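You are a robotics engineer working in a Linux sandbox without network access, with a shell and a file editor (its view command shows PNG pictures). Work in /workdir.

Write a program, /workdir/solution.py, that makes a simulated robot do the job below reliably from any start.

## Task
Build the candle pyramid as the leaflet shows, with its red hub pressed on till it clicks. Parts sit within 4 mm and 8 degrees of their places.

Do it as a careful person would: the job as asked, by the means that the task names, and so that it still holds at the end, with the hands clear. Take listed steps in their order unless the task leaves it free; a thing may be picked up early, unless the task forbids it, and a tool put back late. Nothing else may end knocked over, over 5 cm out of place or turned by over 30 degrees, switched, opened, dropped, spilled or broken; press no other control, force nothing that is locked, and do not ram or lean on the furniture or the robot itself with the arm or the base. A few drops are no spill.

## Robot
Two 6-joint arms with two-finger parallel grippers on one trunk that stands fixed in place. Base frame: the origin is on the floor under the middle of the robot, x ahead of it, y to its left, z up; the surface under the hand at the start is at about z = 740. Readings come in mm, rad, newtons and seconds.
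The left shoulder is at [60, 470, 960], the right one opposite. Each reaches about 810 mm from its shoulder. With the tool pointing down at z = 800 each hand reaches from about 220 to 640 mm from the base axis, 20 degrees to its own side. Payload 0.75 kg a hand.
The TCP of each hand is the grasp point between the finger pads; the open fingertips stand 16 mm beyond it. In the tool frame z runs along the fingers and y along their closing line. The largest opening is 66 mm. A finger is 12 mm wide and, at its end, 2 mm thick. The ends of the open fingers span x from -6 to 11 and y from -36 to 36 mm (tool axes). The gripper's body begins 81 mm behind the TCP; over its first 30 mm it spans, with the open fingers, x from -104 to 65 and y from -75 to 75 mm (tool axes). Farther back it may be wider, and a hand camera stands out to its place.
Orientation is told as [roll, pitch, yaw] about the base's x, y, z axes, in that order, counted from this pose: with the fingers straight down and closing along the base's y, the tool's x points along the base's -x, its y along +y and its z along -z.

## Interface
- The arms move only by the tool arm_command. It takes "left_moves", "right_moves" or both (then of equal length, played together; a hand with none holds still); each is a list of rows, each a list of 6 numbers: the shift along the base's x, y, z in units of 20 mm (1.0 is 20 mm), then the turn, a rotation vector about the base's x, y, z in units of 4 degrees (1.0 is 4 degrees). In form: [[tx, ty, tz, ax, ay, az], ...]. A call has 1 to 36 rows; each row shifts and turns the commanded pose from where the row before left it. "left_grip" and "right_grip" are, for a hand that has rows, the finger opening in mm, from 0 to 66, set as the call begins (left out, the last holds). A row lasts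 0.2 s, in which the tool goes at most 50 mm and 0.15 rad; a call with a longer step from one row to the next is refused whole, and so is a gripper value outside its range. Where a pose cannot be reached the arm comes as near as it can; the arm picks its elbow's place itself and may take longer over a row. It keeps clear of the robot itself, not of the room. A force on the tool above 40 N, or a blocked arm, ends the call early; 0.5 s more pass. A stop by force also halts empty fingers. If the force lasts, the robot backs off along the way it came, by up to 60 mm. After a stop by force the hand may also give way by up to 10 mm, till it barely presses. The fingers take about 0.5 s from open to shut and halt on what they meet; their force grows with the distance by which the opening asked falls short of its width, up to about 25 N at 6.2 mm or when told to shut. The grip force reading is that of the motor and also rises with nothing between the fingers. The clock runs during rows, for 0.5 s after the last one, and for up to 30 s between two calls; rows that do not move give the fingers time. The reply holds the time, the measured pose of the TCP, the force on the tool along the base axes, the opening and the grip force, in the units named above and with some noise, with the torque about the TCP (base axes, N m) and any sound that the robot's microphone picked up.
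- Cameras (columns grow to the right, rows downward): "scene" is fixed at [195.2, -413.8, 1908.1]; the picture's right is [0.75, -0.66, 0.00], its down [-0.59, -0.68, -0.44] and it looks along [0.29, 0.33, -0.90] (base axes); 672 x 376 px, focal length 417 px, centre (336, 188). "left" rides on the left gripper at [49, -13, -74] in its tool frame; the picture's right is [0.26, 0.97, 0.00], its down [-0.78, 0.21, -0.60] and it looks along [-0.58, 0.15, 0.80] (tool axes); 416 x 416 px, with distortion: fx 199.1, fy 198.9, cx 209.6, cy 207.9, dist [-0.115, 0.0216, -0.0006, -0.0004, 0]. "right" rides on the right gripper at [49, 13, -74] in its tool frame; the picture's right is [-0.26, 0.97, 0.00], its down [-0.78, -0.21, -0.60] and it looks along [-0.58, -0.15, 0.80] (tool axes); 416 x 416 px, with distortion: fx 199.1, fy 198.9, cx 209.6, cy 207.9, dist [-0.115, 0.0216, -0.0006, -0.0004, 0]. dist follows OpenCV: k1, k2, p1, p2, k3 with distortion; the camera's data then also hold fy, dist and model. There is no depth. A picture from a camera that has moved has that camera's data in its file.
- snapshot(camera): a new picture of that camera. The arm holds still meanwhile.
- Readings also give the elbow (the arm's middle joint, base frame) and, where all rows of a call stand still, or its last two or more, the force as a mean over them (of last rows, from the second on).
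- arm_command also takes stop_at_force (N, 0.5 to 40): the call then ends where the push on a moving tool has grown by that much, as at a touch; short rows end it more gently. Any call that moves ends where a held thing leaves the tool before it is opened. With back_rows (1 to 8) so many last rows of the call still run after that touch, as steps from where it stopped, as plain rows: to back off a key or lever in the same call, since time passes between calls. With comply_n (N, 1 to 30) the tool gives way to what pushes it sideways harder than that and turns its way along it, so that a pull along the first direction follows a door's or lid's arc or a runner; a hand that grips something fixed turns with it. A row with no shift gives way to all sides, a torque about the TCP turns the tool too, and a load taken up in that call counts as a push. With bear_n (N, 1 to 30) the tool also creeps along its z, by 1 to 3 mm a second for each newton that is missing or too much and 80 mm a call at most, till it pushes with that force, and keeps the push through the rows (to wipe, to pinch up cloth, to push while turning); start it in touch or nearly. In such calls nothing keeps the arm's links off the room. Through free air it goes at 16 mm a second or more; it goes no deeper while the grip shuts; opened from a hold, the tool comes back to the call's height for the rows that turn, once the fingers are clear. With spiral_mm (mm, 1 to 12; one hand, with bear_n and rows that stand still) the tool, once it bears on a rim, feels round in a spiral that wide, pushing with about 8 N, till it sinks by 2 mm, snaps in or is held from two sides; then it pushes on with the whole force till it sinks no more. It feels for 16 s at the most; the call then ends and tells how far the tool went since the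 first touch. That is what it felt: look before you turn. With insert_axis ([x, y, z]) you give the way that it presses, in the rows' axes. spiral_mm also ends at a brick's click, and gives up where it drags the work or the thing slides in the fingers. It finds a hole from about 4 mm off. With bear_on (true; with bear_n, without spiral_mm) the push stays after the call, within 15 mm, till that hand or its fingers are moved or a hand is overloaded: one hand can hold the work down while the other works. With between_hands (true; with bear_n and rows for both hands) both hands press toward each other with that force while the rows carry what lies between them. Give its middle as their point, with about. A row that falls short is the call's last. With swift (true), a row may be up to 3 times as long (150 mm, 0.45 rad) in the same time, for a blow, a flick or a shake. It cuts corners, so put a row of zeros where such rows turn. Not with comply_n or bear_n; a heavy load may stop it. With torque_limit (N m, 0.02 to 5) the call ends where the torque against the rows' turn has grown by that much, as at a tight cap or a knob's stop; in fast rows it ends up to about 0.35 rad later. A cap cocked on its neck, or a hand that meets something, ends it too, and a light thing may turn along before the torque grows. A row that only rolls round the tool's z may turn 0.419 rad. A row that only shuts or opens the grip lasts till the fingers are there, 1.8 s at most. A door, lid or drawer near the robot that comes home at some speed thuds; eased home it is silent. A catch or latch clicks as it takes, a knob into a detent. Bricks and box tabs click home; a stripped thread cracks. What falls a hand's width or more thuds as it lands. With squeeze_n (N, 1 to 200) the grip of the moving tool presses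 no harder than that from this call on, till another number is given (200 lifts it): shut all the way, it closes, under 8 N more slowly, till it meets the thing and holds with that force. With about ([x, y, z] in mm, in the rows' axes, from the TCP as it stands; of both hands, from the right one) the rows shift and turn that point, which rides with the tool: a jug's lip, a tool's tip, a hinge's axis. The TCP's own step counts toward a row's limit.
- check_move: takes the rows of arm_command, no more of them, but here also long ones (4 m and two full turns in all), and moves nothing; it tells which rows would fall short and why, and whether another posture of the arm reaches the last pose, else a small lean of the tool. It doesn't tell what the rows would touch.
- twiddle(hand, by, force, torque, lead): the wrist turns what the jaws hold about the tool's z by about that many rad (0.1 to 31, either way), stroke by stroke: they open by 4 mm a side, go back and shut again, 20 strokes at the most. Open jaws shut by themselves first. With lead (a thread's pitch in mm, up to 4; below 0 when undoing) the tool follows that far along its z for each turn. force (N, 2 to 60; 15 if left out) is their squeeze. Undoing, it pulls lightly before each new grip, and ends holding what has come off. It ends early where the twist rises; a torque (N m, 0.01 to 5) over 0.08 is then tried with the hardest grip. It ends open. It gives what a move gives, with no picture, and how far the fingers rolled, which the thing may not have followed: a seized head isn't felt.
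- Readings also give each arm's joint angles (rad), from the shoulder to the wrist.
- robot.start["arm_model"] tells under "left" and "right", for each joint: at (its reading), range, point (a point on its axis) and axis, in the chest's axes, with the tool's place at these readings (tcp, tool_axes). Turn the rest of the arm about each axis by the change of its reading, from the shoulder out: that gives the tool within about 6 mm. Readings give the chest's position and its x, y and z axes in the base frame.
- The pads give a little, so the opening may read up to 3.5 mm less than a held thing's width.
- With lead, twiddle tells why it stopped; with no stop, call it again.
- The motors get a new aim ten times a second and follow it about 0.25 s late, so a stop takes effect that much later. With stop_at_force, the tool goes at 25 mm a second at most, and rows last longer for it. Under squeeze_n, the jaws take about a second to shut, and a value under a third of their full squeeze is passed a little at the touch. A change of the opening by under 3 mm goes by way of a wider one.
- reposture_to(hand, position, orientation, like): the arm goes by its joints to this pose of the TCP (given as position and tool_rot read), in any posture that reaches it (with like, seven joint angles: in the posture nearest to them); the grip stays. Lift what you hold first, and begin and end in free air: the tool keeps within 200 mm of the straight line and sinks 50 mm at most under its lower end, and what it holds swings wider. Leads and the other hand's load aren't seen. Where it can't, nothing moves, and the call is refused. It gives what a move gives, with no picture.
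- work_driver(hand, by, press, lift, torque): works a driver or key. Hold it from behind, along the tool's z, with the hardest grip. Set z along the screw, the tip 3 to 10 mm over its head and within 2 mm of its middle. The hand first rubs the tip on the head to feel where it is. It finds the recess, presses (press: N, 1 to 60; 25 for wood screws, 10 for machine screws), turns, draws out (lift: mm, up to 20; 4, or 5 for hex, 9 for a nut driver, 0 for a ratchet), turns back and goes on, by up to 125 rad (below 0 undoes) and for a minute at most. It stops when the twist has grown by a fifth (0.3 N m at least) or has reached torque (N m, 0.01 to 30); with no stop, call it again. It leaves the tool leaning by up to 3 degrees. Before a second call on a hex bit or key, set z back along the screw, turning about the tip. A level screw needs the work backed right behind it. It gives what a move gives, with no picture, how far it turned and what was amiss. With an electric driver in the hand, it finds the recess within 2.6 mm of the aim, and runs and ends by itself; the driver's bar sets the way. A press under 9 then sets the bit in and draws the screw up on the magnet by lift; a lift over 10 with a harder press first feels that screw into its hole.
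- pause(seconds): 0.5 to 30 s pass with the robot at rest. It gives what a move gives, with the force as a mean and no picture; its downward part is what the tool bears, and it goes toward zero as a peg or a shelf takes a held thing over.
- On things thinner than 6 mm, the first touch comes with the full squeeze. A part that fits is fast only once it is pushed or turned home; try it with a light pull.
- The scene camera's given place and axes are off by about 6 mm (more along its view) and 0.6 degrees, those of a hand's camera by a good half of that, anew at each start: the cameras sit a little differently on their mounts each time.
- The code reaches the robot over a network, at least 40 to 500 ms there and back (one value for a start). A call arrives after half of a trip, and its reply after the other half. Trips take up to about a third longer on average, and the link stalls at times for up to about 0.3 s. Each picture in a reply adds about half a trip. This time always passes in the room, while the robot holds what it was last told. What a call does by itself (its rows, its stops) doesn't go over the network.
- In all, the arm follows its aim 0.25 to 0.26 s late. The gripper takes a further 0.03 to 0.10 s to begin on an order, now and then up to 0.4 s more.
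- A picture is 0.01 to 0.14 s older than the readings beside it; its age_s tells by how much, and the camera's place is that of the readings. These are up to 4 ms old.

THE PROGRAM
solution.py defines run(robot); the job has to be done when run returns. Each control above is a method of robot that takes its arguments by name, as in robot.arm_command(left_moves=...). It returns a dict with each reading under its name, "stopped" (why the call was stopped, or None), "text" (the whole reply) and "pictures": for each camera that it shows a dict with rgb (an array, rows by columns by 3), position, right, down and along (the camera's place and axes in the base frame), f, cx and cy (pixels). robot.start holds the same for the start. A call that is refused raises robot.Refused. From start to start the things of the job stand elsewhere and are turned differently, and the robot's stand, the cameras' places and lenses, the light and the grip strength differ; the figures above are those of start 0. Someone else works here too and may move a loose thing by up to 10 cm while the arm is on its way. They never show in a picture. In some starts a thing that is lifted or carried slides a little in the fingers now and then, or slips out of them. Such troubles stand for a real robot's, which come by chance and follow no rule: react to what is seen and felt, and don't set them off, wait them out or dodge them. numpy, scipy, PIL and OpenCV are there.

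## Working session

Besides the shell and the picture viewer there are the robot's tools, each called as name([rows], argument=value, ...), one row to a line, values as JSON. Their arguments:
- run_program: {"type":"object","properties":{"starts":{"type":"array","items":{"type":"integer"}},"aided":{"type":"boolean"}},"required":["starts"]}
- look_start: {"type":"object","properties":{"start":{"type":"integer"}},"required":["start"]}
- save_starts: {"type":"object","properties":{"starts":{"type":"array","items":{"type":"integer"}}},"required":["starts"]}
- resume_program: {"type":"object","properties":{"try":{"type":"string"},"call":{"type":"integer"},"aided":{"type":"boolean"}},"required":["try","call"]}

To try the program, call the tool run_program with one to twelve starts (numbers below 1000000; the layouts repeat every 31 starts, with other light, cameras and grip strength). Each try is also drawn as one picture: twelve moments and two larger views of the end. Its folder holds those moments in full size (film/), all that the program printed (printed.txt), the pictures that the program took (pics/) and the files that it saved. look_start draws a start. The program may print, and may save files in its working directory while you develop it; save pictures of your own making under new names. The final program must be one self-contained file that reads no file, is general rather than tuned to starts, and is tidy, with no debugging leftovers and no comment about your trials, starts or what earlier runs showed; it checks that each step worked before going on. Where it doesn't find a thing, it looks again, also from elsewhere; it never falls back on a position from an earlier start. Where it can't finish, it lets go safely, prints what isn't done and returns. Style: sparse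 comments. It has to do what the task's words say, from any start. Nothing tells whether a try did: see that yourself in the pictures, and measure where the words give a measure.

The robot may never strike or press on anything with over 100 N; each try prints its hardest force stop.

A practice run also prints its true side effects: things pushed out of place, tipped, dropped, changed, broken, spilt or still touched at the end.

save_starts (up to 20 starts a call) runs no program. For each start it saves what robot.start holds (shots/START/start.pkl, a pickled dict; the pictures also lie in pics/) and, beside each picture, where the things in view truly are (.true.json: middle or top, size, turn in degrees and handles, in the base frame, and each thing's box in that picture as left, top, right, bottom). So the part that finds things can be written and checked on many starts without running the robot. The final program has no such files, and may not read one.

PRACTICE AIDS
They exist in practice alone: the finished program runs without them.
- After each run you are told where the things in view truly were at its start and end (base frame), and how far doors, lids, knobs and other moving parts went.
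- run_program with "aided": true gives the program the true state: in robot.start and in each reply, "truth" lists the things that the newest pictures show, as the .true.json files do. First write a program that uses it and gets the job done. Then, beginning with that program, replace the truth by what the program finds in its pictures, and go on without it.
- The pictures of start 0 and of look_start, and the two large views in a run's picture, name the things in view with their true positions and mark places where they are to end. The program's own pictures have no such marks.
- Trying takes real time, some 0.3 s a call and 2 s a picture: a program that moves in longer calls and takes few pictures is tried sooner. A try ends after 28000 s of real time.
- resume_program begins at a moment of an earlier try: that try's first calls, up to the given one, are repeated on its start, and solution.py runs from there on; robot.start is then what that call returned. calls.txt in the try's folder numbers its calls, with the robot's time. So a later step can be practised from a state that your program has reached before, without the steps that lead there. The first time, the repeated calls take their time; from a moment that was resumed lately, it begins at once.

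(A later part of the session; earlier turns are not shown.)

```bash
cd /workdir && cat src/g_world.py; cat t56.py; cat t57.py; cat full.py; wc runs/034_start3{33,34,39,40,45}/out.txt
```

```text
# ---------------------------------------------------------------- seeing

class Body(Node):
    """A thing on the table, in a hand or on the pyramid.  Once lost it stays an obstacle until it is found again."""

    def __init__(self, known, kind):
        super().__init__(known, Pose(), variances(1, 1))
        self.kind, self.shape, self.seat = kind, None, None
        self.trust, self.failures, self.reseatings = -0.1, 0, 0

    @property
    def lost(self):
        return self.trust < 0 or isinstance(self.parent, Body) and self.parent.lost

    @property
    def sure(self):
        return self.trust > 0.25 or self.parent is not None


class Eyes:
    """Keeps the filter in step with the robot's readings and pictures."""

    def __init__(self, robot):
        self.robot, self.known = robot, Filter()
        self.arms = {name: Arm(self.known, name, robot.start) for name in HANDS}
        told = Picture("scene", robot.start["pictures"]["scene"]).told
        turn = in_axes(told.R)
        self.cameras = {name: arm.camera for name, arm in self.arms.items()}
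        self.cameras["scene"] = Node(self.known, told, turn @ variances((6, 6, 12), 0.6) @ turn.T)
        self.whites = {name: [] for name in self.cameras}
        self.bodies = [Body(self.known, kind) for kind, count in COUNTS.items() for _ in range(count)]
        self.base, self.hub, self.rotor = self.of_kind("base", "hub", "turntable")
        self.thorough = False

    def of_kind(self, *kinds):
        return [body for body in self.bodies if body.kind in kinds]

    def seated(self, *kinds):
        return [body for body in self.of_kind(*kinds) if body.seat]

    def sway(self, degrees, turn, lean=(0, 0)):
        """Allows for the rotor having turned, and having leaned over together with the yoke and the pillars."""
        slopes = np.zeros((len(self.known.cov), 2))
        for body in self.seated("turntable", "pillar", "yoke") if self.seated("yoke") else [self.rotor]:
            shift, tilt = (-skew(150 * EZ), 0 * np.eye(3)) if body.kind == "yoke" else (0 * np.eye(3), np.eye(3))
            slopes[body.index] = np.vstack([shift, tilt])[:, :2]
            body.correct(slopes[body.index] @ lean)
            body.loosen(variances((0.3, 0.3, 0.1), 0.3) * degrees ** 2)
        self.known.cov += slopes @ slopes.T * (degrees * DEG) ** 2
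        self.rotor.loosen(variances(0, (0, 0, turn)))

    def upright(self, pose):
        """Where something on the rotor would be if the rotor did not lean."""
        rotor = self.rotor.local
        plumb = Pose((0, 0, rotor.p[2]), turn_onto(rotor.R[:, 2], EZ) @ rotor.R)
        return self.base.pose * plumb * self.rotor.pose.inv() * pose

    def wheel_turn(self, pic):
        """The turn of the rotor that best lays the seated vanes on the cream that nothing else explains."""
        vanes, angles = self.seated("vane"), np.arange(-120, 121, 2) * DEG
        blades = np.vstack([vane.seat([(x, 0, 4.8) for x in (50, 65, 80, 95)]) for vane in vanes])
        points = (self.hub.pose * turned(angles))(blades)
        rays = points.reshape(-1, 3) - pic.pose.p
        depth, _, material = cast(self.scene(pic.name, without=vanes), pic.pose.p, rays / norm(rays, axis=1)[:, None])
        telling = (depth > norm(rays, axis=1)) & (material != CREAM) & (material != PALE)
        score = (pic.lookup(pic.chance(CREAM) - np.float32(0.35), points) * telling.reshape(len(angles), -1)).sum(1) / 2
        return angles[(np.convolve(score, np.ones(5) / 5, "same") - 0.7 * np.abs(angles)).argmax()]

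    def scene(self, viewer, first=None, without=()):
        """The solids that a camera may see, led by one node's."""
        nodes = [body for body in self.bodies if not body.lost and body not in without] + list(self.arms.values())
        nodes = [first] * bool(first) + [node for node in nodes if node is not first]
        return ([(node.shape, node.pose) for node in nodes] + [(STAND, Pose())]
                + [solid for arm in self.arms.values() for solid in arm.solids(viewer)])

    def develop(self, name, data):
        pic = Picture(name, data)
        pic.pose = self.cameras[name].pose
        white = pic.table_colour()
        if white is not None:
            self.whites[name].append(white)
        if self.whites[name]:
            pic.white = np.median(self.whites[name], 0)
        pic.fits = {}
        return pic

    def fit(self, pic, node, slack):
        return Fit(pic, self.scene(pic.name, node), 0, self.known.spread(self.cameras[pic.name], node) + slack)

    def retrace(self, pic, body, fit, gain):
        """Tries whether a body that fits poorly has slid in the fingers, turned with the rotor or been nudged."""
        mover, tries, slack = body, [body.local], variances((6, 6, 2), (3, 3, 6))
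        if isinstance(body.parent, Arm):
            tries += [body.local * Pose((0, 0, way * d)) for d in (4, 9, 15) for way in (-1, 1)]
            tries += [Pose(PAD, rot_y(way * a * DEG)) * Pose(-PAD) * body.local for a in (8, 18, 30) for way in (-1, 1)]
            slack = variances(1.5, 3)
        elif body.seat:
            mover, slack = self.rotor, variances((4, 4, 0.8) if body.pose.p[2] > TABLE_Z + 150 else 0.8, (1, 1, 3))
            guesses = vec(6, -6, 13, -13, 21, -21, 30, -30, 40, -40) * DEG
            angles = [0, self.wheel_turn(pic)] if self.seated("vane") else guesses
            tries = [mover.local * Pose(R=rot_z(angle)) for angle in angles]
        best = mover.local
        start = best  #DEV
        first, bar = fit, max(fit.support + gain, 0.62)
        for mover.local in tries:
            other = self.fit(pic, body, slack)
            if other.support > bar and other.count > max(0.7 * first.count, 30):
                fit, best, bar = other, mover.local, other.support + 0.02
        mover.local = best
        if fit is not first:
            if mover is self.rotor:
                self.sway(1.5, 6)
            else:
                mover.loosen(slack)
            self.log("retraced", body.kind, start.twist_to(best), body.pose.twist_to(fit.pose), first.count, first.support, bar)  #DEV
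        return fit

    def measure(self, pic, node, slack=variances(0.7, 0.7), at_work=False):
        """Fits a body or a hand's fingers to the picture and, if the outline is borne out, learns from it."""
        camera = self.cameras[pic.name]
        fit = self.fit(pic, node, slack)
        if at_work and fit.count > 35:
            limit, gain = (0.68, 0.1) if node.seat and node.kind in ("turntable", "hub") else (0.48, 0.2)
            if fit.support < limit:
                fit = self.retrace(pic, node, fit, gain)
        pic.fits[node], fit.good, fit.bad = fit, fit.support > 0.52, fit.count > 25 and fit.support < 0.33
        if fit.good:
            spread = self.known.spread(camera, node)
            gap = node.pose.twist_to(fit.pose)
            softened = np.eye(6) + fit.weight @ (spread + variances(0.3, 0.2))
            fit.surprise = gap @ np.linalg.solve(softened, fit.weight @ gap)
            if fit.surprise > 25 and isinstance(node, Body):
                node.loosen(variances(3, 3))
            self.known.update(camera, node, fit)
            pic.pose = camera.pose
        return fit

    def study(self, pic, bodies=None):
        """Measures the bodies in view, the large ones first, and notes those that are not where they were."""
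        if pic.name in self.arms and len(self.whites[pic.name]) < 6:
            self.measure(pic, self.arms[pic.name], variances(0.2, 0.05))
        ranked = []
        for body in self.bodies if bodies is None else bodies:
            if body.shape:
                local = pic.pose.local(body.pose(body.shape.centre))
                size = pic.f[0] * body.shape.radius / norm(local)
                if local[2] + body.shape.radius > 0.5 * norm(local) and size > 14:
                    ranked.append((body.lost, body.kind in ("leaflet", "rack"), -size, len(ranked), body))
        for *_, body in sorted(ranked):
            if COUNTS[body.kind] > 1 and np.trace(self.known.spread(self.cameras[pic.name], body)[:2, :2]) > 16 ** 2:
                continue
            at_work = body.kind in ROTOR if body.seat else bodies is not None or body is self.base
            fit = self.measure(pic, body, at_work=at_work)
            if not body.parent and (pic.name in self.arms or not 0.25 < fit.support < 0.62):
                body.trust = np.clip(body.trust + fit.evidence, -0.1, 0.8)
        for body in self.seated(*STEPS):
            if body in pic.fits and body.parent in pic.fits and pic.fits[body.parent].good:
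                body.trust = np.clip(body.trust + 0.3 * pic.fits[body].good - 0.3 * pic.fits[body].bad, -0.1, 0.8)

    def lose(self, body):
        """Notes that a body is no longer where it was, but probably near."""
        if body.parent:
            body.put(None, Pose((*body.pose.p[:2], TABLE_Z), body.pose.R), variances(1, 1))
        body.trust, body.seat, self.thorough = -0.1, None, True
        self.log("lost", body.kind, body.pose.p.round())  #DEV

    def host(self, kind):
        return self.of_kind(PARTS[kind].host)[0]

    def free_seats(self, kind):
        return [seat for seat in PARTS[kind].seats if all(body.seat is not seat for body in self.bodies)]

    def check_seats(self, pic):
        """Looks whether a lost part has dropped into a seat."""
        for body in self.of_kind(*STEPS):
            host, before = self.host(body.kind), body.local
            if body.shape and body.lost and not body.parent and (host.seat or host is self.base):
                for seat in self.free_seats(body.kind):
                    body.put(host, seat, variances(1.5, 2))
                    if self.measure(pic, body).evidence > 0.08:
                        body.seat, body.trust = seat, 0.4
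                        break
                else:
                    body.put(None, before, variances(1, 1))

    def discover(self, pic, kinds=COUNTS):
        """Looks all over a picture for bodies that are lost, or that fit better than those not yet sure."""
        camera, drawn = self.cameras[pic.name], None
        self.check_seats(pic)
        for kind in kinds:
            unsure = [body for body in self.of_kind(kind) if not body.sure]
            if not unsure:
                continue
            poor = [body for body in unsure
                    if body in pic.fits and pic.fits[body].count > 20 and pic.fits[body].support < 0.75]
            rests = [rest for rest in RESTS if rest.kind == kind and (self.thorough or not rest.rare)]
            slopes, seen_from = camera.slopes(), pic.pose
            scene = self.scene(pic.name, without=poor)
            if drawn != poor:
                owners, drawn = pic.owners(scene), poor
            for fit in detect(pic, scene, owners, rests, len(unsure), slopes @ self.known.cov @ slopes.T):
                pose = camera.pose * seen_from.inv() * fit.pose
                centre = pose(fit.rest.shape.centre)
                gaps = {body: norm(body.pose(body.shape.centre) - centre) if body.shape else 150 for body in unsure}
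                body = min(unsure, key=lambda body: body.trust + gaps[body] / 1e4 - 2 * (gaps[body] < 25))
                if fit.evidence > body.trust or body in poor and fit.support > pic.fits[body].support + 0.1:
                    unsure.remove(body)
                    drawn = None
                    if body is self.base:
                        pose = min((pose * Pose(R=rot_z(k * 120 * DEG)) for k in range(3)),
                                   key=lambda pose: norm(pose.R - body.pose.R))
                    level_pose = Pose((*pose.p[:2], fit.start.p[2]), turn_onto(pose.R @ fit.start.R[2], EZ) @ pose.R)
                    body.put(None, level_pose, fit.cov + variances((60, 60, 0), (0, 0, 20)))
                    body.shape, body.trust = fit.rest.shape, fit.evidence
                    fit.pose, fit.good = pose, True
                    self.known.update(camera, body, fit)
                    pic.pose, pic.fits[body] = camera.pose, fit
from devrun import *
import pickle
def recs(run):
    f=open(f'runs/{run}/log.pks','rb'); out=[]
    while True:
        try: x=pickle.load(f)
        except EOFError: return out
        if x[0]!='pic': out.append(x)
if __name__=='__main__':
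    R=recs(sys.argv[1]); h=sys.argv[2]
    for i in range(int(sys.argv[3]),int(sys.argv[4])+1):
        n,k,r=R[i]
        if h+'_position' not in r: continue
        print(i,n,{a:(len(b) if a.endswith('moves') else b) for a,b in k.items()},np.round(r[h+'_position']),np.round(r[h+'_joint angles'],2),np.round(r[h+'_wrist_force']),r[h+'_width'],r['stopped'],[l[:300] for l in r['text'].split('\n') if 'reach' in l])
"plan view of checkpoints: run:ck ..."
from devrun import *
ims=[]
for a in sys.argv[1:]:
    run,n=a.split(':'); M=load(f'runs/{run}/ck_{n}.pkl',Builder); ims.append(plan([(b.shape,b.pose) for b in M.bodies if b.shape],a))
sheet(ims,cols=2)
import sys; sys.path.insert(0,'/workdir')
from devrun import *
def job(M): M.build(); M.finish()
run=main(job,Builder)
   449   5169  34405 runs/034_start333/out.txt
   141   1444   8493 runs/034_start334/out.txt
   342   4227  26397 runs/034_start339/out.txt
   324   3992  24877 runs/034_start340/out.txt
   375   4048  27956 runs/034_start345/out.txt
  1631  18880 122128 total
```

```bash
cd /workdir && sed -n 290,329p src/h_motion.py; sed -n 1,156p src/i_plan.py
```

```text
            except (Trouble, ValueError):
                self.floor = TABLE_Z
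                for arm in self.arms.values():
                    self.park(arm)
        self.floor = TABLE_Z

    def survey(self):
        """Finds all things: the large ones from the scene camera, then the rest from the hands' cameras."""
        self.floor = max(rest.top for rest in RESTS if rest.kind != "leaflet")
        for name, arm in self.arms.items():
            self.study(self.develop(name, self.robot.start["pictures"][name]))
            self.play(arm, [arm.q - vec(0, 0.12, 0, 0, 0, 0)])
            self.park(arm)
        self.discover(self.look("scene"), LANDMARKS)
        for arm in self.arms.values():
            self.view(arm, vec(450, -50, TABLE_Z) if self.base.lost else self.base.pose.p, 350, 60 * DEG)
            self.discover(self.look(arm.name))
            self.park(arm)
        self.search(self.of_kind("base", "leaflet", *STEPS), 9)
        self.search(self.bodies, 2)
        if not all(body.sure for body in self.of_kind(*STEPS)):
            self.thorough = True
            self.search(self.of_kind(*STEPS), 8)
        self.place_racks()
        known = [body.pose(body.shape.corners)[:, :2] for body in self.bodies if body.sure]
        if known:
            self.table = ConvexHull(np.vstack(known)).equations

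    def place_racks(self):
        """A row of pillars or candles tells where its rack is, even where little of the rack shows."""
        for kind, middle in ROW_MIDDLES.items():
            row = sorted((body.pose.p * (1, 1, 0) for body in self.of_kind(kind) if body.sure), key=lambda p: -p[1])
            if len(row) == 3 and abs(norm(row[2] - row[0]) - 90) < 8:
                pose = Pose(row[1] + EZ * TABLE_Z, rot_z(heading(row[2] - row[0]))) * Pose((-middle, 0, 0))
                rack = min(self.of_kind("rack"), key=lambda rack:
                           rack.trust - (rack.shape is RACKS[kind]) - 2 * (norm(rack.pose.p - pose.p) < 70))
                if rack.lost or rack.shape is not RACKS[kind] or norm(rack.pose.p - pose.p) > 12:
                    self.log("rack placed", kind, rack.pose.p.round(), pose.p.round(), rack.trust)  #DEV
                    rack.put(None, pose, variances((5, 5, 1), (0.3, 0.3, 2)))
                    rack.shape, rack.trust = RACKS[kind], 0.4


# ---------------------------------------------------------------- grips and seats

BACK_OFF, HOVER = 45, 18


class Part:
    """How a kind of part is held and where it sits.

    A hold is (point, finger depth beyond it, tilts of the tool, cost, roll about x).  Rolled holds serve to shift a
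    part that no plain hold gets at.  `entry` is how far the part goes into its seat.
    """

    def __init__(self, shape, thickness, opening, turns, holds, host=None, seats=(), entry=0.0,
                 rise=None, azimuths=(0,)):
        self.thickness, self.opening, self.host, self.seats = thickness, opening, host, list(seats)
        self.entry, self.rise = entry, (rise or entry) + HOVER
        self.period = 2 * np.pi / turns if turns < 24 else 0
        self.turns = turned(np.arange(turns) * 2 * np.pi / turns)
        # A vane may be let go a little rolled, since it sinks back.
        self.releases = Pose([(0, 0, 0), (0, -0.7, 0.7)], rot_x(vec(0, -11) * DEG)) if shape is VANE else self.turns
        rows = [(*point, depth, tilt, flip, roll, azimuth, cost) for point, depth, tilts, cost, roll in holds
                for tilt, flip, azimuth in itertools.product(tilts, (0, 1), azimuths)]
        *point, depth, tilt, flip, roll, azimuth, costs = np.array(rows).T
        costs += 0.3 * ((np.minimum(np.abs(tilt), 100) - 40) / 30) ** 2 + 0.4 * (tilt < 0) + 0.5 * flip
        R = rot_x(roll * DEG) @ tool_axes(azimuth * DEG, tilt * DEG, flip * np.pi)
        grips = Pose(np.transpose(point) - R @ PAD + R[..., 2] * depth[:, None], R)
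        balls = hand_balls(opening)[hand_balls(opening)[:, 2] < -60]
        free = shape.gaps(grips(balls[:, :3]), balls[:, 3]) > 1
        for back in (0, 5, 10, 20):
            free &= (roll == 0) | (fingers(opening).gaps((grips * backed(back)).inv()(shape.skin), 0) > 1)
        self.grips, self.costs, self.plain = grips[free], costs[free], roll[free] == 0


def on_axis(height, depth, tilts, cost=0.0):
    return (0, 0, height), depth, tilts, cost, 0


ASKEW = (45, 60, 75, 90, 115, 135)
PILLAR_HOLDS = [on_axis(z, 7, (30, 45, 60, 75), (z - 70) / 200) for z in (70, 105, 130)] + [on_axis(105, 2.5, ASKEW, 1)]
VANE_HOLDS = [
    *[((x, 0, 5), 0, range(-60, 61, 15), (x / 16) ** 2, 0) for x in (3, 12, 21)],
    *[((x, 0, 4.6), 3 - abs(tilt) / 12, [tilt], 1 + bool(face) + abs(off) / 20, face + off) for x in (3, 12, 18, 26)
      for tilt in range(-48, 49, 8) for face in (0, 90, 270) for off in (-30, -22, -14, -5, 5, 14, 22, 30)],
    *[((0, 0, -5), 0, range(-45, 46, 15), 1 + abs(off) / 20, 180 + off) for off in (-20, -10, 0, 10, 20)]]
TAB_WIDTH = 6.3
RESEATED = ("tree", "candle", "vane")
PARTS = dict(
    base=Part(BASE, 15, 40, 3, [on_axis(32, 6, (15, 30, 45))], azimuths=range(0, 120, 15)),
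    turntable=Part(TURNTABLE, 13, 40, 24, [on_axis(88, 7, (35, 50, 65, 80)), on_axis(70, 7, (50, 65, 80), 0.15)],
                   "base", [Pose((0, 0, 20))], 20),
    tree=Part(TREE, 27, 46, 24, [on_axis(22, 5, (15, 30, *ASKEW))],
              "turntable", [Pose((*xy, 29.7)) for xy in TREE_HOLES], 7.3),
    pillar=Part(PILLAR, 13, 34, 24, PILLAR_HOLDS, "base", [Pose((*xy, 8)) for xy in PILLAR_HOLES], 12),
    yoke=Part(YOKE, 12, 30, 3, [((0, r, 5.5), 0.5, (20, 30, 40, 50), 0, 0) for r in (34, 44)],
              "base", [Pose((0, 0, 170))], 12, 60, [-90]),
    candle=Part(CANDLE, 12, 34, 24, [on_axis(52, 7, (15, 30, 45, 60, 75)), on_axis(48, 2, ASKEW, 1)],
                "base", [Pose((*xy, 23.8)) for xy in CUPS], 12.7),
    hub=Part(HUB, 62.5, OPEN, 24, [on_axis(16, 6, (30, 45, 60, 75))], "turntable", [Pose((0, 0, 195))], 13),
    vane=Part(VANE, 8, 19, 1, VANE_HOLDS, "hub", SLOTS, 16.4))


def strain(q):
    """A cost for joints near their limits, which grows steeply in the last bit before their stops."""
    margin = np.minimum(q - JOINT_LOW, JOINT_HIGH - q)
    cost = np.maximum(1 - margin / vec(0.2, 0.2, 0.6, 0.4, 0.3, 0.4), 0) ** 2 @ vec(1, 1, 2, 1, 1, 1)
    excess = np.maximum(-margin.min(-1), 0)
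    return np.where(excess < 0.036, cost + 150 * excess, np.inf)


def cheapest(options):
    """The option (cost, ...) with the least finite cost, or None."""
    return min((option for option in options if np.isfinite(option[0])), key=lambda option: option[0], default=None)


class Planner(Mover):
    turns = 0

    def access(self, arm, body, poses, grips, rise, wanted=True):
        """Costs [pose, grip] of holding a body there, with room to leave upward with it and backward without it.

        A hand that would be tucked under the vanes is hard to get out, which costs extra.
        """
        part = PARTS[body.kind]
        tools = poses[:, None] * grips
        stations = [tools * backed(BACK_OFF * s) for s in (0, 0.4, 1)]
        stations += [tools.shifted(EZ * rise * s) for s in (0.5, 1) if rise]
        q = np.array([arm.solve(station) for station in stations])
        least = 1 if body is arm.held else 3
        cost = np.where(wanted & (np.ptp(q, axis=0) < 0.9).all(-1), strain(q).max(0), np.inf)
        cost += sum(2 * (np.abs(q - posture).max(-1) < 0.2).any(0) for posture in arm.balked)
        cost += norm((q[0] - arm.ready) * JOINT_COST, axis=-1) / 1500 + self.random.random(cost.shape) * self.unrest
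        room = np.full(cost.shape, 12.0)
        for k, station in enumerate(q):
            ok = np.isfinite(cost) & (room > least)
            if ok.any():
                width = part.opening if k < 3 else part.thickness
                room[ok] = np.minimum(room[ok], self.clearance(arm, station[ok], width, False, [body], 12, False, True))
        cost = np.where(room > least, cost + (1 - room / 12) ** 2, np.inf)
        ok = np.isfinite(cost) & (tools.p[..., 2] < TABLE_Z + 150)
        if ok.any() and self.seated("vane"):
            raised = [arm.solve(tools[ok].shifted(EZ * up)) for up in (75, 110, 150)]
            overhead = [self.clearance(arm, station, None, False, [body], 20, False) for station in raised]
            cost[ok] += np.clip(20 - np.min(overhead, 0), 0, 30) / 7
        return cost

    def takings(self, arm, body, pose=None, wanted=True):
        """For each grip, the cost of taking a body with it and the tool's pose on the body."""
        part = PARTS[body.kind]
        cost = self.access(arm, body, (pose or body.pose) * part.turns, part.grips, 40, wanted)
        return cost.min(0) + part.costs, part.turns[cost.argmin(0)] * part.grips

    def settings(self, arm, body, goal, rise, wanted=True):
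        """For each grip, or the one that the body is held with, the cost of setting it at a goal and its pose there."""
        part = PARTS[body.kind]
        grips = body.local.inv()[None] if body is arm.held else part.grips
        if goal.p[2] > TABLE_Z + 100:
            wanted = wanted & (np.abs(grips.R[:, 2, 1]) < 0.25) & (grips.R[:, 2, 2] < 0.3)
        cost = self.access(arm, body, goal * part.turns, grips, rise, wanted)
        return cost.min(0), goal * part.turns[cost.argmin(0)]

    def release(self, arm, place):
        """The cost and the pose of letting go at a place on the table."""
        poses = place * PARTS[arm.held.kind].releases
        cost = self.access(arm, arm.held, poses, arm.held.local.inv()[None], 30)[:, 0] + norm(poses.p - place.p, axis=1)
        return cost.min(), poses[cost.argmin()]

    def taking(self, bodies, rolled=True):
        """The easiest way to take up one of these bodies, as (cost, arm, body, grip)."""
        for plain in (True, False)[:1 + rolled]:
            best = cheapest((costs.min() + 0.5 * body.failures, arm, body, grips[costs.argmin()])
                            for arm in self.arms.values() for body in bodies
                            for costs, grips in [self.takings(arm, body, None, PARTS[body.kind].plain == plain)])
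            if best:
                return best
        return None

    @contextlib.contextmanager
    def supposing(self, angle=0.0, due=None, gone=(), empty=None):
        """Plans as if the rotor were turned, all built up to a body that is due, some bodies gone or a hand empty."""
        states = {node: dict(vars(node)) for node in [*self.bodies, *self.arms.values()]}
        if empty:
            empty.held = None
        self.rotor.local = turned(angle) * self.rotor.local
        for body in gone:
            body.shape = None
        for kind in STEPS[:STEPS.index(due.kind) + (due.kind == "vane")] if due else ():
            waiting = [body for body in self.of_kind(kind) if not body.seat and body is not due]
            for body, seat in zip(waiting, self.free_seats(kind)):
                body.parent, body.local, body.seat = self.host(kind), seat, seat
        try:
            yield
        finally:
            for node, state in states.items():
                vars(node).update(state)
```

```bash
cd /workdir && cut -c1-200 runs/034_start334/out.txt
```

```text
5 scene discover 2.9s [('base', 0, 423, 0, 0.95), ('leaflet', 1, 624, 20, 1.0), ('yoke', 2, 265, -271, 0.99), ('hub', 3, 469, -493, 0.98), ('turntable', 4, 242, -427, 0.91), ('rack', 8, 380, 297, 0.97
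7 left discover 1.4s [('pillar', 9, 480, -205, 0.83), ('tree', 10, 272, 143, 1.0), ('tree', 10, 596, 280, 1.0), ('candle', 12, 202, 287, 1.0), ('candle', 12, 202, 333, 1.0), ('vane', 13, 485, 217, 1.0
10 right discover 0.8s [('pillar', 9, 495, -290, 0.86), ('pillar', 9, 486, -245, 0.87), ('vane', 13, 277, -12, 1.0)] unsure ra pi0.2 pi0.2 pi0.2 tr0.1 tr0.2 tr ca0.1 ca va va va
13 left discover 0.9s [('tree', 10, 310, 369, 0.95), ('candle', 12, 202, 376, 1.0), ('vane', 14, 367, 380, 0.99), ('vane', 14, 367, 330, 0.99)] unsure ra pi0.2 pi0.2 pi0.2 va
15 left discover 0.3s [('vane', 13, 450, 512, 1.0)] unsure ra pi0.2 pi0.2 pi0.2
17 right discover 0.0s [] unsure ra
19 left discover 0.5s [] unsure ra
21 left discover 0.5s [] unsure tu0.1 ra
23 right discover 0.5s [] unsure tu-0.1 ra
25 right discover 0.3s [] unsure tu0.2 ra
27 left discover 0.1s [] unsure tu0.2 ra
29 right discover 0.6s [] unsure tu-0.0 ra
31 left discover 0.2s [] unsure tu-0.0 ra
33 right discover 0.3s [] unsure tu0.2 ra
35 left discover 0.2s [] unsure tu0.2 ra
37 left discover 0.3s [] unsure tu0.2 ra
37 rack placed candle [0. 0. 0.] [209. 256. 740.] -0.1
== checkpoint 37 t=106 cpu 18
37 site [423.   8. 740.] 4.44 [(1.0, array([430., -10.]))]
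49 at grip [ 0.08  0.86 -0.13 -0.19  0.27  0.14]
51 closed 16.2 [ 0.47 -0.35  1.1  -0.19  0.19 -0.06]
53 lifted 16.2 [-0.03 -0.02 -0.07 -0.24 -0.71  0.04]
53 put down base 1.55 [430. -10. 740.] 0.0
== checkpoint 62 t=156 cpu 27
62 site [430. -10. 740.] 0.92 []
82 at grip [ 0.41  0.65 -0.14  0.19  0.22 -0.5 ]
84 closed 8.1 [ 2.33  1.09  1.23  0.46  0.08 -0.84]
86 lifted 8.1 [-0.48 -0.25 -0.09  0.65  0.25  0.45]
== checkpoint 86 t=207 cpu 36
86 put down vane 2.09 [ 390. -437.  756.] 36.0
== checkpoint 96 t=233 cpu 39
96 site [430. -10. 740.] 0.92 []
96 turntable [(0.89, 'right', 0)]
96 take [ 242. -420.  740.] 0.64 grip [ 3. -3. 82.] 35.0
114 at grip [ 0.31  0.23 -0.05 -0.29 -0.79 -1.61]
116 closed 12.6 [ 0.12  0.55 -0.5  -0.3  -0.72 -1.51]
118 lifted 12.6 [ 0.61 -0.5  -0.66  0.95  0.18  0.83]
122 far [-8.4  5.9 19.8] tilt [1.8 0.6] sig 0.3 Fz 1.5 >0.7 R:tu367/80 R:tu340/73 R:tu365/83,ba89/77 L:tu324/98,ba341/85 
127 over [-1.6  0.6 23.5] tilt [0.3 0.2] sig 0.3 Fz -4.8  e4.3>4.5>2.6 R:tu365/82,ba68/88 L:tu300/96,ba366/80 
137 pushed [ 0.5 -0.5 14.5] tilt [0.1 0.3] sig 0.3 Fz 2.9 .0>1.0>0.5>0.5>1.2>1.2>1.0 R:tu365/82,ba82/90 L:tu290/96,ba332/81 
140 pushed [-0.1 -0.  -0.9] tilt [-0.   0.1] sig 0.3 Fz 4.5  R:tu359/81,ba143/83 L:tu305/90,ba241/78 
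145 sits turntable after 1 [-0.52 -0.26 -0.74] 0.1 0.8
== checkpoint 145 t=317 cpu 49
145 tree [(0.94, 'left', 0), (1.12, 'right', 0), (1.43, 'left', 20)]
145 take [600. 283. 739.] 0.12 grip [-1.  3. 18.] 45.0
153 at grip [-0.16  0.33  0.36 -0.38 -0.   -0.52]
155 closed 25.7 [ 1.98  0.41  1.39 -0.36 -0.23 -0.36]
157 lifted 25.7 [ 0.51  0.09 -0.64 -0.16 -0.43  0.16]
162 far [ 3.6  3.4 22.9] tilt [-0.2  0.4] sig 0.4 Fz -4.8 54/83 L:tr135/74 L:tu341/65,ba180/51,tr102/84 R:tu239/73,ba250/90,tr33/96 
165 over [ 0.   1.9 14.5] tilt [-0.2 -0.1] sig 0.3 Fz 2.9  e2.2 L:tu345/66,ba178/53,tr102/90 R:tu232/73,ba239/91,tr37/100 
171 pushed [ 0.1 -0.7  0.6] tilt [-1.  1.] sig 0.4 Fz 3.0  e2.5>2.1>0.5 L:tu313/63,ba216/56,tr102/93 R:tu218/69,ba241/91,tr28/100 
176 sits tree after 1 [-0.09 -0.78 -0.1 ] 0.55 0.8
== checkpoint 176 t=371 cpu 56
176 tree [(1.12, 'right', 0), (1.42, 'left', 0)]
176 take [276. 148. 739.] 0.21 grip [ 1.  3. 18.] 45.0
190 at grip [ 0.38 -0.07  0.28  0.08  0.58 -0.78]
192 closed 26.2 [ 2.18  0.78  1.47  0.3   0.28 -0.7 ]
194 lifted 26.2 [-0.33  0.15 -0.02 -0.26 -0.46  0.27]
198 far [-6.9 -1.1 25.9] tilt [1.  0.1] sig 0.3 Fz 2.5 r140/96 R:tr88/96 R:tu390/82,ba218/73,tr65/95 L:tu294/82,ba207/82,tr60/83 
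207 over [-0.8  0.1 13.4] tilt [0.5 0.1] sig 0.2 Fz -5.3 7>2.5>2.8>2.4>0.7 R:tu381/85,ba226/68,tr94/95 L:tu283/81,ba202/79,tr52/86 
216 pushed [0.2 0.2 0.4] tilt [ 2.1 -3.6] sig 0.4 Fz 3.0 2>2.9>1.1>2.8>0.7 R:tu336/78,ba241/74,tr64/95 L:tu289/77,ba194/82,tr39/100 
221 sits tree after 1 [ 0.22  0.12 -0.09] 1.24 0.8
== checkpoint 221 t=446 cpu 61
221 tree [(1.87, 'left', 0)]
221 take [312. 370. 739.] 0.21 grip [ 3.  1. 18.] 45.0
227 at grip [ 0.33 -0.43  0.63  0.48 -0.32 -0.21]
229 closed 26.0 [ 1.53 -2.4   1.73  0.53 -0.36 -0.27]
231 lifted 26.0 [ 0.41 -0.07 -0.26  0.15  0.39 -0.17]
237 far [ 1.2 -5.7 22.7] tilt [-0.4  0.4] sig 0.4 Fz 1.6 168/96 L:tr138/95 L:tu256/62,ba117/84,tr82/91 R:tu196/68,ba191/89,tr37/100 
241 over [ 0.6 -1.2 10.2] tilt [-0.6  0.4] sig 0.3 Fz -1.5  e2.9>2.6 L:tu252/56,ba109/89,tr94/78 R:tu167/64,ba188/89,tr39/97 
251 pushed [-1.2 -0.   2.7] tilt [0.4 1.8] sig 0.4 Fz 2.6 2>4.4>3.5>3.6>0.7 L:tu252/55,ba103/86,tr97/80 R:tu167/62,ba186/88,tr28/100 
254 pushed [-1.  1. -0.] tilt [0.3 2.4] sig 0.7 Fz 2.1  L:tu244/48,ba109/85,tr96/80 R:tu176/63,ba186/88,tr28/100 
259 sits tree after 1 [ 0.02 -4.88  0.85] 8.43 0.4
== checkpoint 259 t=521 cpu 75
259 doubt tree 0.4 [ 0.02 -4.88  0.85] 8.43
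263 retraced tree [ 0.    0.    0.    0.04 -0.24 -6.  ] [ 0.95  0.24  0.88 -6.16 13.93 -1.09] 38 0.39 0.86
265 lean [-203.05 -433.49   -1.11]
270 lean [-204.52 -432.6    -1.24]
271 sits badly tree [0.26 1.64 1.96] 18.92
272 scene discover 0.0s [] unsure 
272 tree [(1.5, 'left', 0)]
272 take [461.  -6. 791.] 18.21 grip [ 3.  2. 18.] 45.0
284 at grip [-0.18  1.05  2.01 -0.49  0.12 -0.1 ]
290 closed 26.7 [ 0.79 -1.21  0.75 -0.7  -0.05 -0.  ]
292 lifted 26.7 [ 0.68  0.16 -1.38 -0.17  1.12  0.07]
296 far [-2.9  0.2 28.4] tilt [-0.6  0.5] sig 0.4 Fz 1.9 .6>1.5 L:tr131/88 L:tu223/69,ba123/77,tr92/84 R:tu215/65,ba188/85,tr41/97 
300 over [-1.7 -0.3 14.8] tilt [0.1 0.6] sig 0.3 Fz 2.2  e2.6>2.5 L:tu299/56,ba110/89,tr94/75 R:tu194/61,ba181/85,tr42/92 
308 pushed [ 5.3 -1.9 -0.2] tilt [0.  2.3] sig 0.5 Fz 3.3 >3.6>2.7>1.7>0.7 L:tu284/56,ba126/87,tr100/76 R:tu207/57,ba187/84,tr30/86 
313 retraced tree [0.   0.   0.   0.14 0.23 5.99] [ 2.67 -0.84 -0.19  0.01 -0.01 -0.36] 69 0.03 1.02
313 sits tree after 1 [ 4.71 -0.97 -0.92] 0.75 0.8
== checkpoint 313 t=634 cpu 91
313 doubt tree -0.1 [ 0.08 -0.73 -0.03] 0.33
319 lean [-202.44 -433.59   -1.36]
324 lean [-202.94 -433.37   -1.48]
326 lost tree [406.  15. 740.]
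327 scene discover 0.0s [] unsure tr-0.1
329 left discover 0.5s [('tree', 11, 397, -23, 0.81)] unsure tr0.0
331 right discover 0.5s [] unsure tr-0.1
333 left discover 0.1s [] unsure yo0.1 tr-0.1
335 right discover 0.1s [] unsure tr-0.1
337 left discover 0.1s [] unsure tr-0.1
339 left discover 0.4s [] unsure tr-0.1
341 right discover 0.1s [] unsure tr-0.1
343 right discover 0.1s [] unsure tr-0.1
345 right discover 0.3s [] unsure tr-0.1
347 left discover 0.1s [] unsure tr-0.1
350 left discover 0.3s [] unsure tr-0.1
352 right discover 0.4s [] unsure tr-0.1
tree: not found; trying again
== checkpoint 354 t=765 cpu 106
358 scene discover 0.0s [] unsure tr-0.1
360 right discover 0.4s [] unsure tr-0.1
363 left discover 0.6s [] unsure tr-0.1
366 right discover 0.3s [('tree', 11, 428, 39, 0.73)] unsure tr0.0
368 right discover 0.4s [] unsure tr-0.1
370 right discover 0.2s [] unsure tr-0.1
372 left discover 0.4s [] unsure tr-0.1
374 right discover 0.1s [] unsure tr-0.1
376 left discover 0.1s [] unsure tr-0.1
379 left discover 0.4s [] unsure tr-0.1
381 left discover 0.1s [] unsure tr-0.1
383 right discover 0.1s [] unsure tr-0.1
385 right discover 0.1s [] unsure tr-0.1
tree: not found; trying again
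== checkpoint 387 t=866 cpu 119
390 scene discover 0.0s [] unsure tr-0.1
393 right discover 0.4s [] unsure tr-0.1
395 left discover 0.3s [] unsure tr-0.1
397 left discover 0.1s [] unsure tr-0.1
400 right discover 0.1s [] unsure tr-0.1
402 right discover 0.4s [] unsure tr-0.1
404 left discover 0.1s [] unsure tr-0.1
406 right discover 0.1s [] unsure tr-0.1
408 left discover 0.3s [] unsure tr-0.1
410 left discover 0.5s [('tree', 10, 356, -39, 0.7)] unsure tr0.0
412 right discover 0.7s [('tree', 11, 412, 29, 0.93)] unsure tr0.1
414 left discover 0.7s [] unsure tr-0.1
416 left discover 0.1s [] unsure ra0.1 tr-0.1
tree: not found; trying again
Not in place: 1 x tree, 3 x pillar, 1 x yoke, 3 x candle, 1 x hub, 6 x vane
cpu 130.635155976 calls 420
```

```bash
cd /workdir && grep -n "^def \|^class \|    def " dev.py devrun.py | head -70; cat devrun.py | head -120; cat src/c_parts.py
```

```text
dev.py:8:def rough_table():
dev.py:18:def snaps(f):
dev.py:31:def bgr(p): return np.ascontiguousarray(p.rgb[...,::-1].astype(np.uint8))
dev.py:32:def seg(p): return PAL[Picture.materials.argmax(1)[p.classify(p.rgb)]]
dev.py:33:def draw(p,outs=(),s=2,crop=None,pts=None,found=True,flip=True):
dev.py:35:    def dot(uv,c,r=1):
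dev.py:44:def shift_search(p,scene,idx,rng=30):
dev.py:58:def fit_cam(p,scene,idx,sched=(8,5,3,2),sig=(15,15,15,.08,.08,.08)):
dev.py:70:def rectify(p,pose,half,px=4,centre=(0,0)):
dev.py:74:def grid(im,half,px,centre=(0,0),step=10):
dev.py:81:def truth_pose(t):
dev.py:83:class FakeRobot:
dev.py:84:    def __init__(s,start): s.start=start
dev.py:85:def from_truth(E,truth,kinds=None,sig=.4):
dev.py:91:def replay(run,setup=from_truth,verbose=False):
dev.py:103:def show(p,s=2,**k): return draw(p,[f.outline for f in p.fits.values() if f.count],s,**k)
dev.py:104:def sheet(ims,name='a',cols=4):
dev.py:108:def cal(run):
dev.py:113:def gam(im,g=.6): return (255*(im/255.)**g).astype(np.uint8)
dev.py:114:def tool_of(p,h): a=p.arms[h]; return Pose(a[0],a[1])
dev.py:115:def side(p,pose,half,px,c,step=10):
dev.py:118:def top(p,pose,half,px,c=(0,0),step=10): return grid(gam(rectify(p,pose,half,px,c),.7),half,px,c,step)
dev.py:120:def rundir(run): return glob.glob(f'/workdir/runs/{run}')[0]
dev.py:121:def stream(run):
dev.py:126:def files(run,L):
dev.py:132:def calls(run):
dev.py:140:def pics(run,want=None):
dev.py:155:def overlay(p,s=1,crop=None,dots=True,flip=True):
dev.py:163:def plan(solids,name=''):
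devrun.py:3:def slim(r):
devrun.py:7:class Logged:
devrun.py:8:    def __init__(s,rb):
devrun.py:10:    def put(s,x): pickle.dump(x,s.f); s.f.flush()
devrun.py:11:    def __getattr__(s,n):
devrun.py:12:        def f(**k):
devrun.py:16:def pr(P): return (np.array(P.p),np.array(P.R))
devrun.py:17:class Dev:
devrun.py:19:    def record(s,pic):
devrun.py:24:    def study(s,pic,*a,**k):
devrun.py:26:    def discover(s,pic,*a,**k):
devrun.py:29:    def save(s,name):
devrun.py:31:    def checkpoint(s):
devrun.py:33:    def log(s,*a):
devrun.py:35:    def report(s,arm,host,seat,what):
devrun.py:38:        def off(b):
devrun.py:46:    def reach(s,arm,goal,tolerance=0.8,point=(0,0,0),*a,**k):
devrun.py:49:    def slide(s,arm,*a,**k):
devrun.py:53:    def hear(s):
devrun.py:56:    def look(s,name,*a,**k):
devrun.py:58:    def call(s,c,**k):
devrun.py:62:def shared():
devrun.py:64:class Pk(pickle.Pickler):
devrun.py:65:    def persistent_id(s,o):
devrun.py:69:class Un(pickle.Unpickler):
devrun.py:70:    def persistent_load(s,i): return shared()[i]
devrun.py:71:def load(name,cls,robot=None):
devrun.py:73:def main(f,cls,resume=None):
devrun.py:74:    def run(robot):
from dev import *
import traceback,contextlib,re
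def slim(r):
    r=dict(r)
    if r.get('pictures'): r['pictures']={n:{k:v for k,v in d.items() if k!='rgb'} for n,d in r['pictures'].items()}
    return r
class Logged:
    def __init__(s,rb):
        s.rb=rb; s.truth=None; s.start=rb.start; s.Refused=rb.Refused; s.n=0; s.f=open('log.pks','wb'); s.put(('start',None,slim(rb.start)))
    def put(s,x): pickle.dump(x,s.f); s.f.flush()
    def __getattr__(s,n):
        def f(**k):
            if s.n>1450: raise RuntimeError('call cap')
            r=getattr(s.rb,n)(**k); s.n+=1; s.truth=r.get('truth') or s.truth; s.put((n,k,slim(r))); return r
        return f
def pr(P): return (np.array(P.p),np.array(P.R))
class Dev:
    "mixin: records the estimate after each picture"
    def record(s,pic):
        s.robot.put(('pic',s.robot.n,dict(name=pic.name,pose=pr(pic.pose),white=pic.white,tag=getattr(s,'tag',''),
            bodies=[(b.kind,SHAPES.index(b.shape) if b.shape in SHAPES else None,pr(b.pose),b.lost,getattr(b.parent,'name',getattr(b.parent,'kind',None))) for b in s.bodies],
            arms={k:(pr(a.pose),a.width,a.q) for k,a in s.arms.items()},
            fits={(s.bodies.index(b) if b in s.bodies else b.name):(f.count,f.support,getattr(f,'surprise',-1),pr(f.pose),f.outline.flat.astype('f4') if f.count else None) for b,f in pic.fits.items()})))
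    def study(s,pic,*a,**k):
        super().study(pic,*a,**k); s.record(pic)
    def discover(s,pic,*a,**k):
        was=[pic.fits.get(b) for b in s.bodies]; t=time.process_time(); super().discover(pic,*a,**k); s.record(pic)
        print(s.robot.n,pic.name,'discover %.1fs'%(time.process_time()-t),[(b.kind,RESTS.index(pic.fits[b].rest),*b.pose.p[:2].round().astype(int).tolist(),round(float(pic.fits[b].support),2)) for b,w in zip(s.bodies,was) if pic.fits.get(b) is not w and hasattr(pic.fits[b],'rest')],'unsure',' '.join(b.kind[:2]+'%.1f'%b.trust*bool(b.shape) for b in s.bodies if not b.sure))
    def save(s,name):
        d=dict(s.__dict__,n=s.robot.n+s.__dict__.get('n0',0)); d.pop('robot'); Pk(open(name,'wb')).dump(d)
    def checkpoint(s):
        n=s.robot.n+s.__dict__.get('n0',0); s.save(f'ck_{n}.pkl'); print('== checkpoint',n,'t=%.0f'%s.last['time'],'cpu %.0f'%time.process_time())
    def log(s,*a):
        print(s.robot.n,*[x/U6 if getattr(x,'shape',0)==(6,) else round(float(x),2) if isinstance(x,float) else x for x in a])
    def report(s,arm,host,seat,what):
        b=arm.held; X=(host.pose*seat).inv()*b.pose; J=s.known.relative(host,b); sg=np.sqrt(np.diag(J@s.known.cov@J.T))[:3]
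        T=getattr(s.robot,'truth',None) or []; T=T.get('things',[]) if isinstance(T,dict) else T
        def off(b):
            c=b.pose(b.shape.centre); d=[np.array(t['centre'])-c for t in T if b.kind in t['name'].split()[-1]]
            return min(d,key=norm) if d else None
        g,g0=off(b),off(s.base)
        if g is not None and g0 is not None and 2.2<norm(g-g0)<40: what+=' OFF%s'%(g-g0).round(0)
        s.log(what,X.p.round(1),'tilt',(X.R[:2,2]/DEG).round(1),*['yaw %.1f'%(heading(X.R[:,0])/DEG)]*(b.kind in('yoke','vane')),'sig %.1f'%sg.max(),'Fz',arm.force[2],s.fitnote,s.hear())
        s.fitnote=''
    fitnote=''
    def reach(s,arm,goal,tolerance=0.8,point=(0,0,0),*a,**k):
        s.errs=[]; s.want=goal(point),point; super().reach(arm,goal,tolerance,point,*a,**k); s.fitnote+=' e'+'>'.join('%.1f'%e for e in s.errs); s.want=None
    want=None
    def slide(s,arm,*a,**k):
        r=super().slide(arm,*a,**k)
        if s.want: s.errs.append(norm(arm.pose(s.want[1])-s.want[0]))
        return r
    def hear(s):
        r=s.last; ks=[k for k in r if not k.startswith(('left','right','chest')) and k not in ('stopped','text','truth','pictures','time','taken','arm_model','stops so far')]
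        return ' '.join('%s=%r'%(k,r[k]) for k in ks)+' '.join(l for l in r['text'].split('\n') if re.search('click|thud|sound|heard|crack',l))+(str(r['stopped']) if r['stopped'] else '')
    def look(s,name,*a,**k):
        p=super().look(name,*a,**k); s.fitnote=s.fitnote[-45:]+' %s:'%name[0].upper()+','.join('%s%d/%d'%(getattr(b,'kind','f')[:2],f.count,f.support*100) for b,f in p.fits.items() if f.count)[:60]; return p
    def call(s,c,**k):
        r=super().call(c,**k); h=s.hear()
        if h or 'out of reach' in r['text']: s.log('!!',h,'OUT OF REACH'*('out of reach' in r['text']))
        return r
def shared():
    return SHAPES+[x for p in PARTS.values() for x in p.seats]
class Pk(pickle.Pickler):
    def persistent_id(s,o):
        if isinstance(o,(Shape,Pose)):
            for i,x in enumerate(shared()):
                if x is o: return i
class Un(pickle.Unpickler):
    def persistent_load(s,i): return shared()[i]
def load(name,cls,robot=None):
    M=object.__new__(type('D',(Dev,cls),{})); M.__dict__.update(Un(open(name,'rb')).load()); M.robot=robot or type('R',(),dict(n=0,put=lambda *a:0))(); M.n0=M.n; return M
def main(f,cls,resume=None):
    def run(robot):
        rb=Logged(robot); out=sys.stdout; t=time.process_time()
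        with contextlib.redirect_stdout(open('out.txt','w',buffering=1)):
            try:
                if resume:
                    M=load(glob.glob('/workdir/runs/'+resume)[0],cls,rb); print('resume gap',[norm(np.array(robot.start[h+'_position'])-M.last[h+'_position']) for h in HANDS])
                else: M=type('D',(Dev,cls),{})(rb)
                f(M)
            except Exception: traceback.print_exc(file=sys.stdout); print(traceback.format_exc()[-100:],file=out)
            print('cpu',time.process_time()-t,'calls',rb.n)
    return run


# ---------------------------------------------------------------- the parts (mm, z up as they stand)

PIXEL_ORIGIN = -0.5


def ring(radius, first, count=3):
    return [radius * level(first * DEG + 2 * np.pi * k / count)[:2] for k in range(count)]


PILLAR_HOLES, CUPS = ring(70, 90), ring(79.5, 30)
BASE = Shape(
    Lathe([(0, 0, WOOD), (97, 0), (100, 3), (100, 14.5), (96, 20), (0, 20)]),
    Lathe([(8.8, 20, BRASS), (8.8, 40), (5.4, 40, DARK), (0, 40)]),
    *[spot(4, 20, xy) for xy in PILLAR_HOLES],
    *[Lathe([(15.3, 20, BRASS), (16, 22), (9.3, 22), (9.3, 36.5), (7.5, 36.5, DARK), (0, 36.5)], xy) for xy in CUPS])
PILLAR = Shape(Lathe([(0, 0, CREAM), (2.4, 0), (3.9, 3), (3.9, 12), (8, 12), (8, 31), (7.1, 35), (7.1, 80),
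                      (7.9, 81, RED), (7.9, 93, CREAM), (7.1, 94), (7.1, 139), (8, 143), (8, 162), (3.9, 162),
                      (3.9, 171), (2.4, 174), (0, 174)]))
YOKE = Shape(
    Lathe([(0, 0, GREEN), (15.6, 0), (15.6, 10), (6.8, 10, DARK), (0, 10)]),
    *[Lathe([(0, 0, GREEN), (11.8, 0), (11.8, 10), (5.9, 10, DARK), (0, 10)], xy) for xy in PILLAR_HOLES],
    *[box((12, 62), (-6.8, 6.8), (0.5, 9.4), GREEN, Pose(R=rot_z(heading(xy)))) for xy in PILLAR_HOLES])
TREE_HOLES = ring(34, 0)
TURNTABLE = Shape(
    Lathe([(0, 0, BRASS), (3, 0), (3.8, 1), (3.8, 24), (0, 24)]),
    Lathe([(0, 24, CREAM), (52, 24), (52, 27, RED), (52, 33.7, CREAM), (52, 37), (0, 37)]),
    Lathe([(0, 37, CREAM), (7, 37), (7, 101.5), (6, 104), (7.3, 116), (4.7, 124.4), (0, 124.4)]),
    Lathe([(0, 124.4, BRASS), (3.7, 124.4), (3.7, 196), (2.3, 196), (2.3, 205), (1, 208), (0, 208)]),
    *[spot(7.2, 37, xy) for xy in TREE_HOLES])
TREE = Shape(Lathe([(0, 0, CREAM), (5.8, 0), (6.8, 1), (6.8, 16, GREEN), (14, 16), (14, 23.6), (6.5, 34), (11, 34),
                    (4, 47.5), (8, 47.5), (0.6, 64), (0, 64)]))
CANDLE = Shape(Lathe([(0, 0, RED), (6.1, 0), (7, 1.3), (7, 68), (2.9, 75), (0, 75)]))
SLOTS = [Pose(R=rot_z(k * np.pi / 3)) * Pose((21.1, 0, 28)) for k in range(6)]
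HUB = Shape(Lathe([(0, 0, RED), (29, 0), (32, 2.2), (32, 26.8), (31.3, 28), (0, 28)]),
            *[box((-4.55, 4.55), (-3.05, 3.05), (-0.1, 0.05), DARK, slot) for slot in SLOTS])
BLADE = [(x, side * y, z) for x, y in ((33.3, 5.8), (102.6, 21.2), (107.1, 19.6), (110.3, 15.3))
         for side in (-1, 1) for z in (-1.25, 1.25)]
VANE = Shape(
    box((-5.7, 38.5), (-4.3, 4.3), (0, 9.2), CREAM), box((-4.4, 4.4), (-2.95, 2.95), (-16.4, 0), CREAM),
    Convex(Pose((0, 0, 4.8), rot_x(35 * DEG))(BLADE), CREAM))
# A lying vane looks much the same on its other face, with its tab up.
OVERTURNED = Pose((110, 0, 4.7), rot_x(35 * DEG) @ rot_y(-4 * DEG) @ rot_x(145 * DEG)) * Pose((-110, 0, -4.7))
RACKS = {kind: Shape(box((-x / 2, x / 2), (-y / 2, y / 2), (0, z), RACK))
         for kind, x, y, z in (("pillar", 252, 64, 26), ("candle", 296, 44, 16), ("vane", 300, 53, 24))}
ROW_MIDDLES = dict(pillar=-55.3, candle=-80.0)
LEAFLET = Shape(box((0, 3), (-210, 210), (0, 297), PALE, Pose(R=rot_y(30 * DEG))))


PAD = vec(3.3, 0, 16)


@functools.lru_cache(16)
def fingers(width):
    blade = vec((-1.5, 0, 16), (8.05, 0, 16), (-1.5, 2.55, 16), (8.05, 2.55, 16),
                (-21.9, 5.7, -40), (19.5, 5.7, -40), (-21.9, 26.7, -40), (19.5, 26.7, -40))
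    return Shape(*[Convex((blade + EY * width / 2) * (1, side, 1), BLACK) for side in (-1, 1)])


@functools.lru_cache(16)
def hand_body(width):
    root = vec((-22.5, 5, -39), (21, 5, -39), (-22.5, 27, -39), (21, 28, -39),
               (-30, 6, -56), (29, 6, -52), (-30, 30, -56), (29, 31, -52),
               (-28, 6, -74), (24, 6, -74), (-28, 29, -74), (24, 29, -74))
    return Shape(*[Convex((root + EY * width / 2) * (1, side, 1), BLACK) for side in (-1, 1)],
                 box((-30, 22), (-77, 77), (-97, -72), BLACK), box((-36, 22), (-30, 30), (-230, -97), BLACK),
                 box((-114, -36), (-25, 25), (-136, -97), BLACK))


@functools.lru_cache(16)
def hand_balls(width):
    """The gripper as balls (x, y, z, radius), with a margin that grows away from the fingertips."""
    balls = [(52, y, -79, 19) for y in (-13, 13)]
    balls += [(32, 0, -86, 14), (-52, 0, -124, 18), (-10, 0, -115, 38), (-10, 0, -152, 42)]
    balls += [(x, y, -84, 19) for x in (-17, 8) for y in np.linspace(-64, 64, 7)]
    balls += [(x, y, -116, 24) for x in (-97, -76) for y in (-11, 11)]
    for back in (1.8, 7, 14, 24, 36, 51, 68):
        r = min(1.4 + 0.18 * back, 14)
        balls += [(x, side * (width / 2 + min(0.1 * back, 6) + r), 16 - back, r) for side in (-1, 1)
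                  for x in np.linspace(-1.5 - 0.365 * back + 0.8 * r, 8.05 + 0.25 * back - 0.8 * r, 3)]
    return np.array(balls)


CAMERA_BODY = Shape(box((26, 70), (-34, 34), (-104, -62), BLACK))
UPPER_LINK = Shape(box((-45, 45), (-45, 45), (0, 345), BLACK))
LOWER_LINK = Shape(box((-42, 42), (-42, 42), (-100, 300), BLACK))
STAND_EDGE = 183, 843
STAND = Shape(box((-400, STAND_EDGE[0]), (-640, 640), (TABLE_Z, STAND_EDGE[1]), ANY),
              *[Lathe([(0, 836, ANY), (105, 836), (75, 900), (60, 1010), (0, 1010)], (60, y)) for y in (-470, 470)])
```

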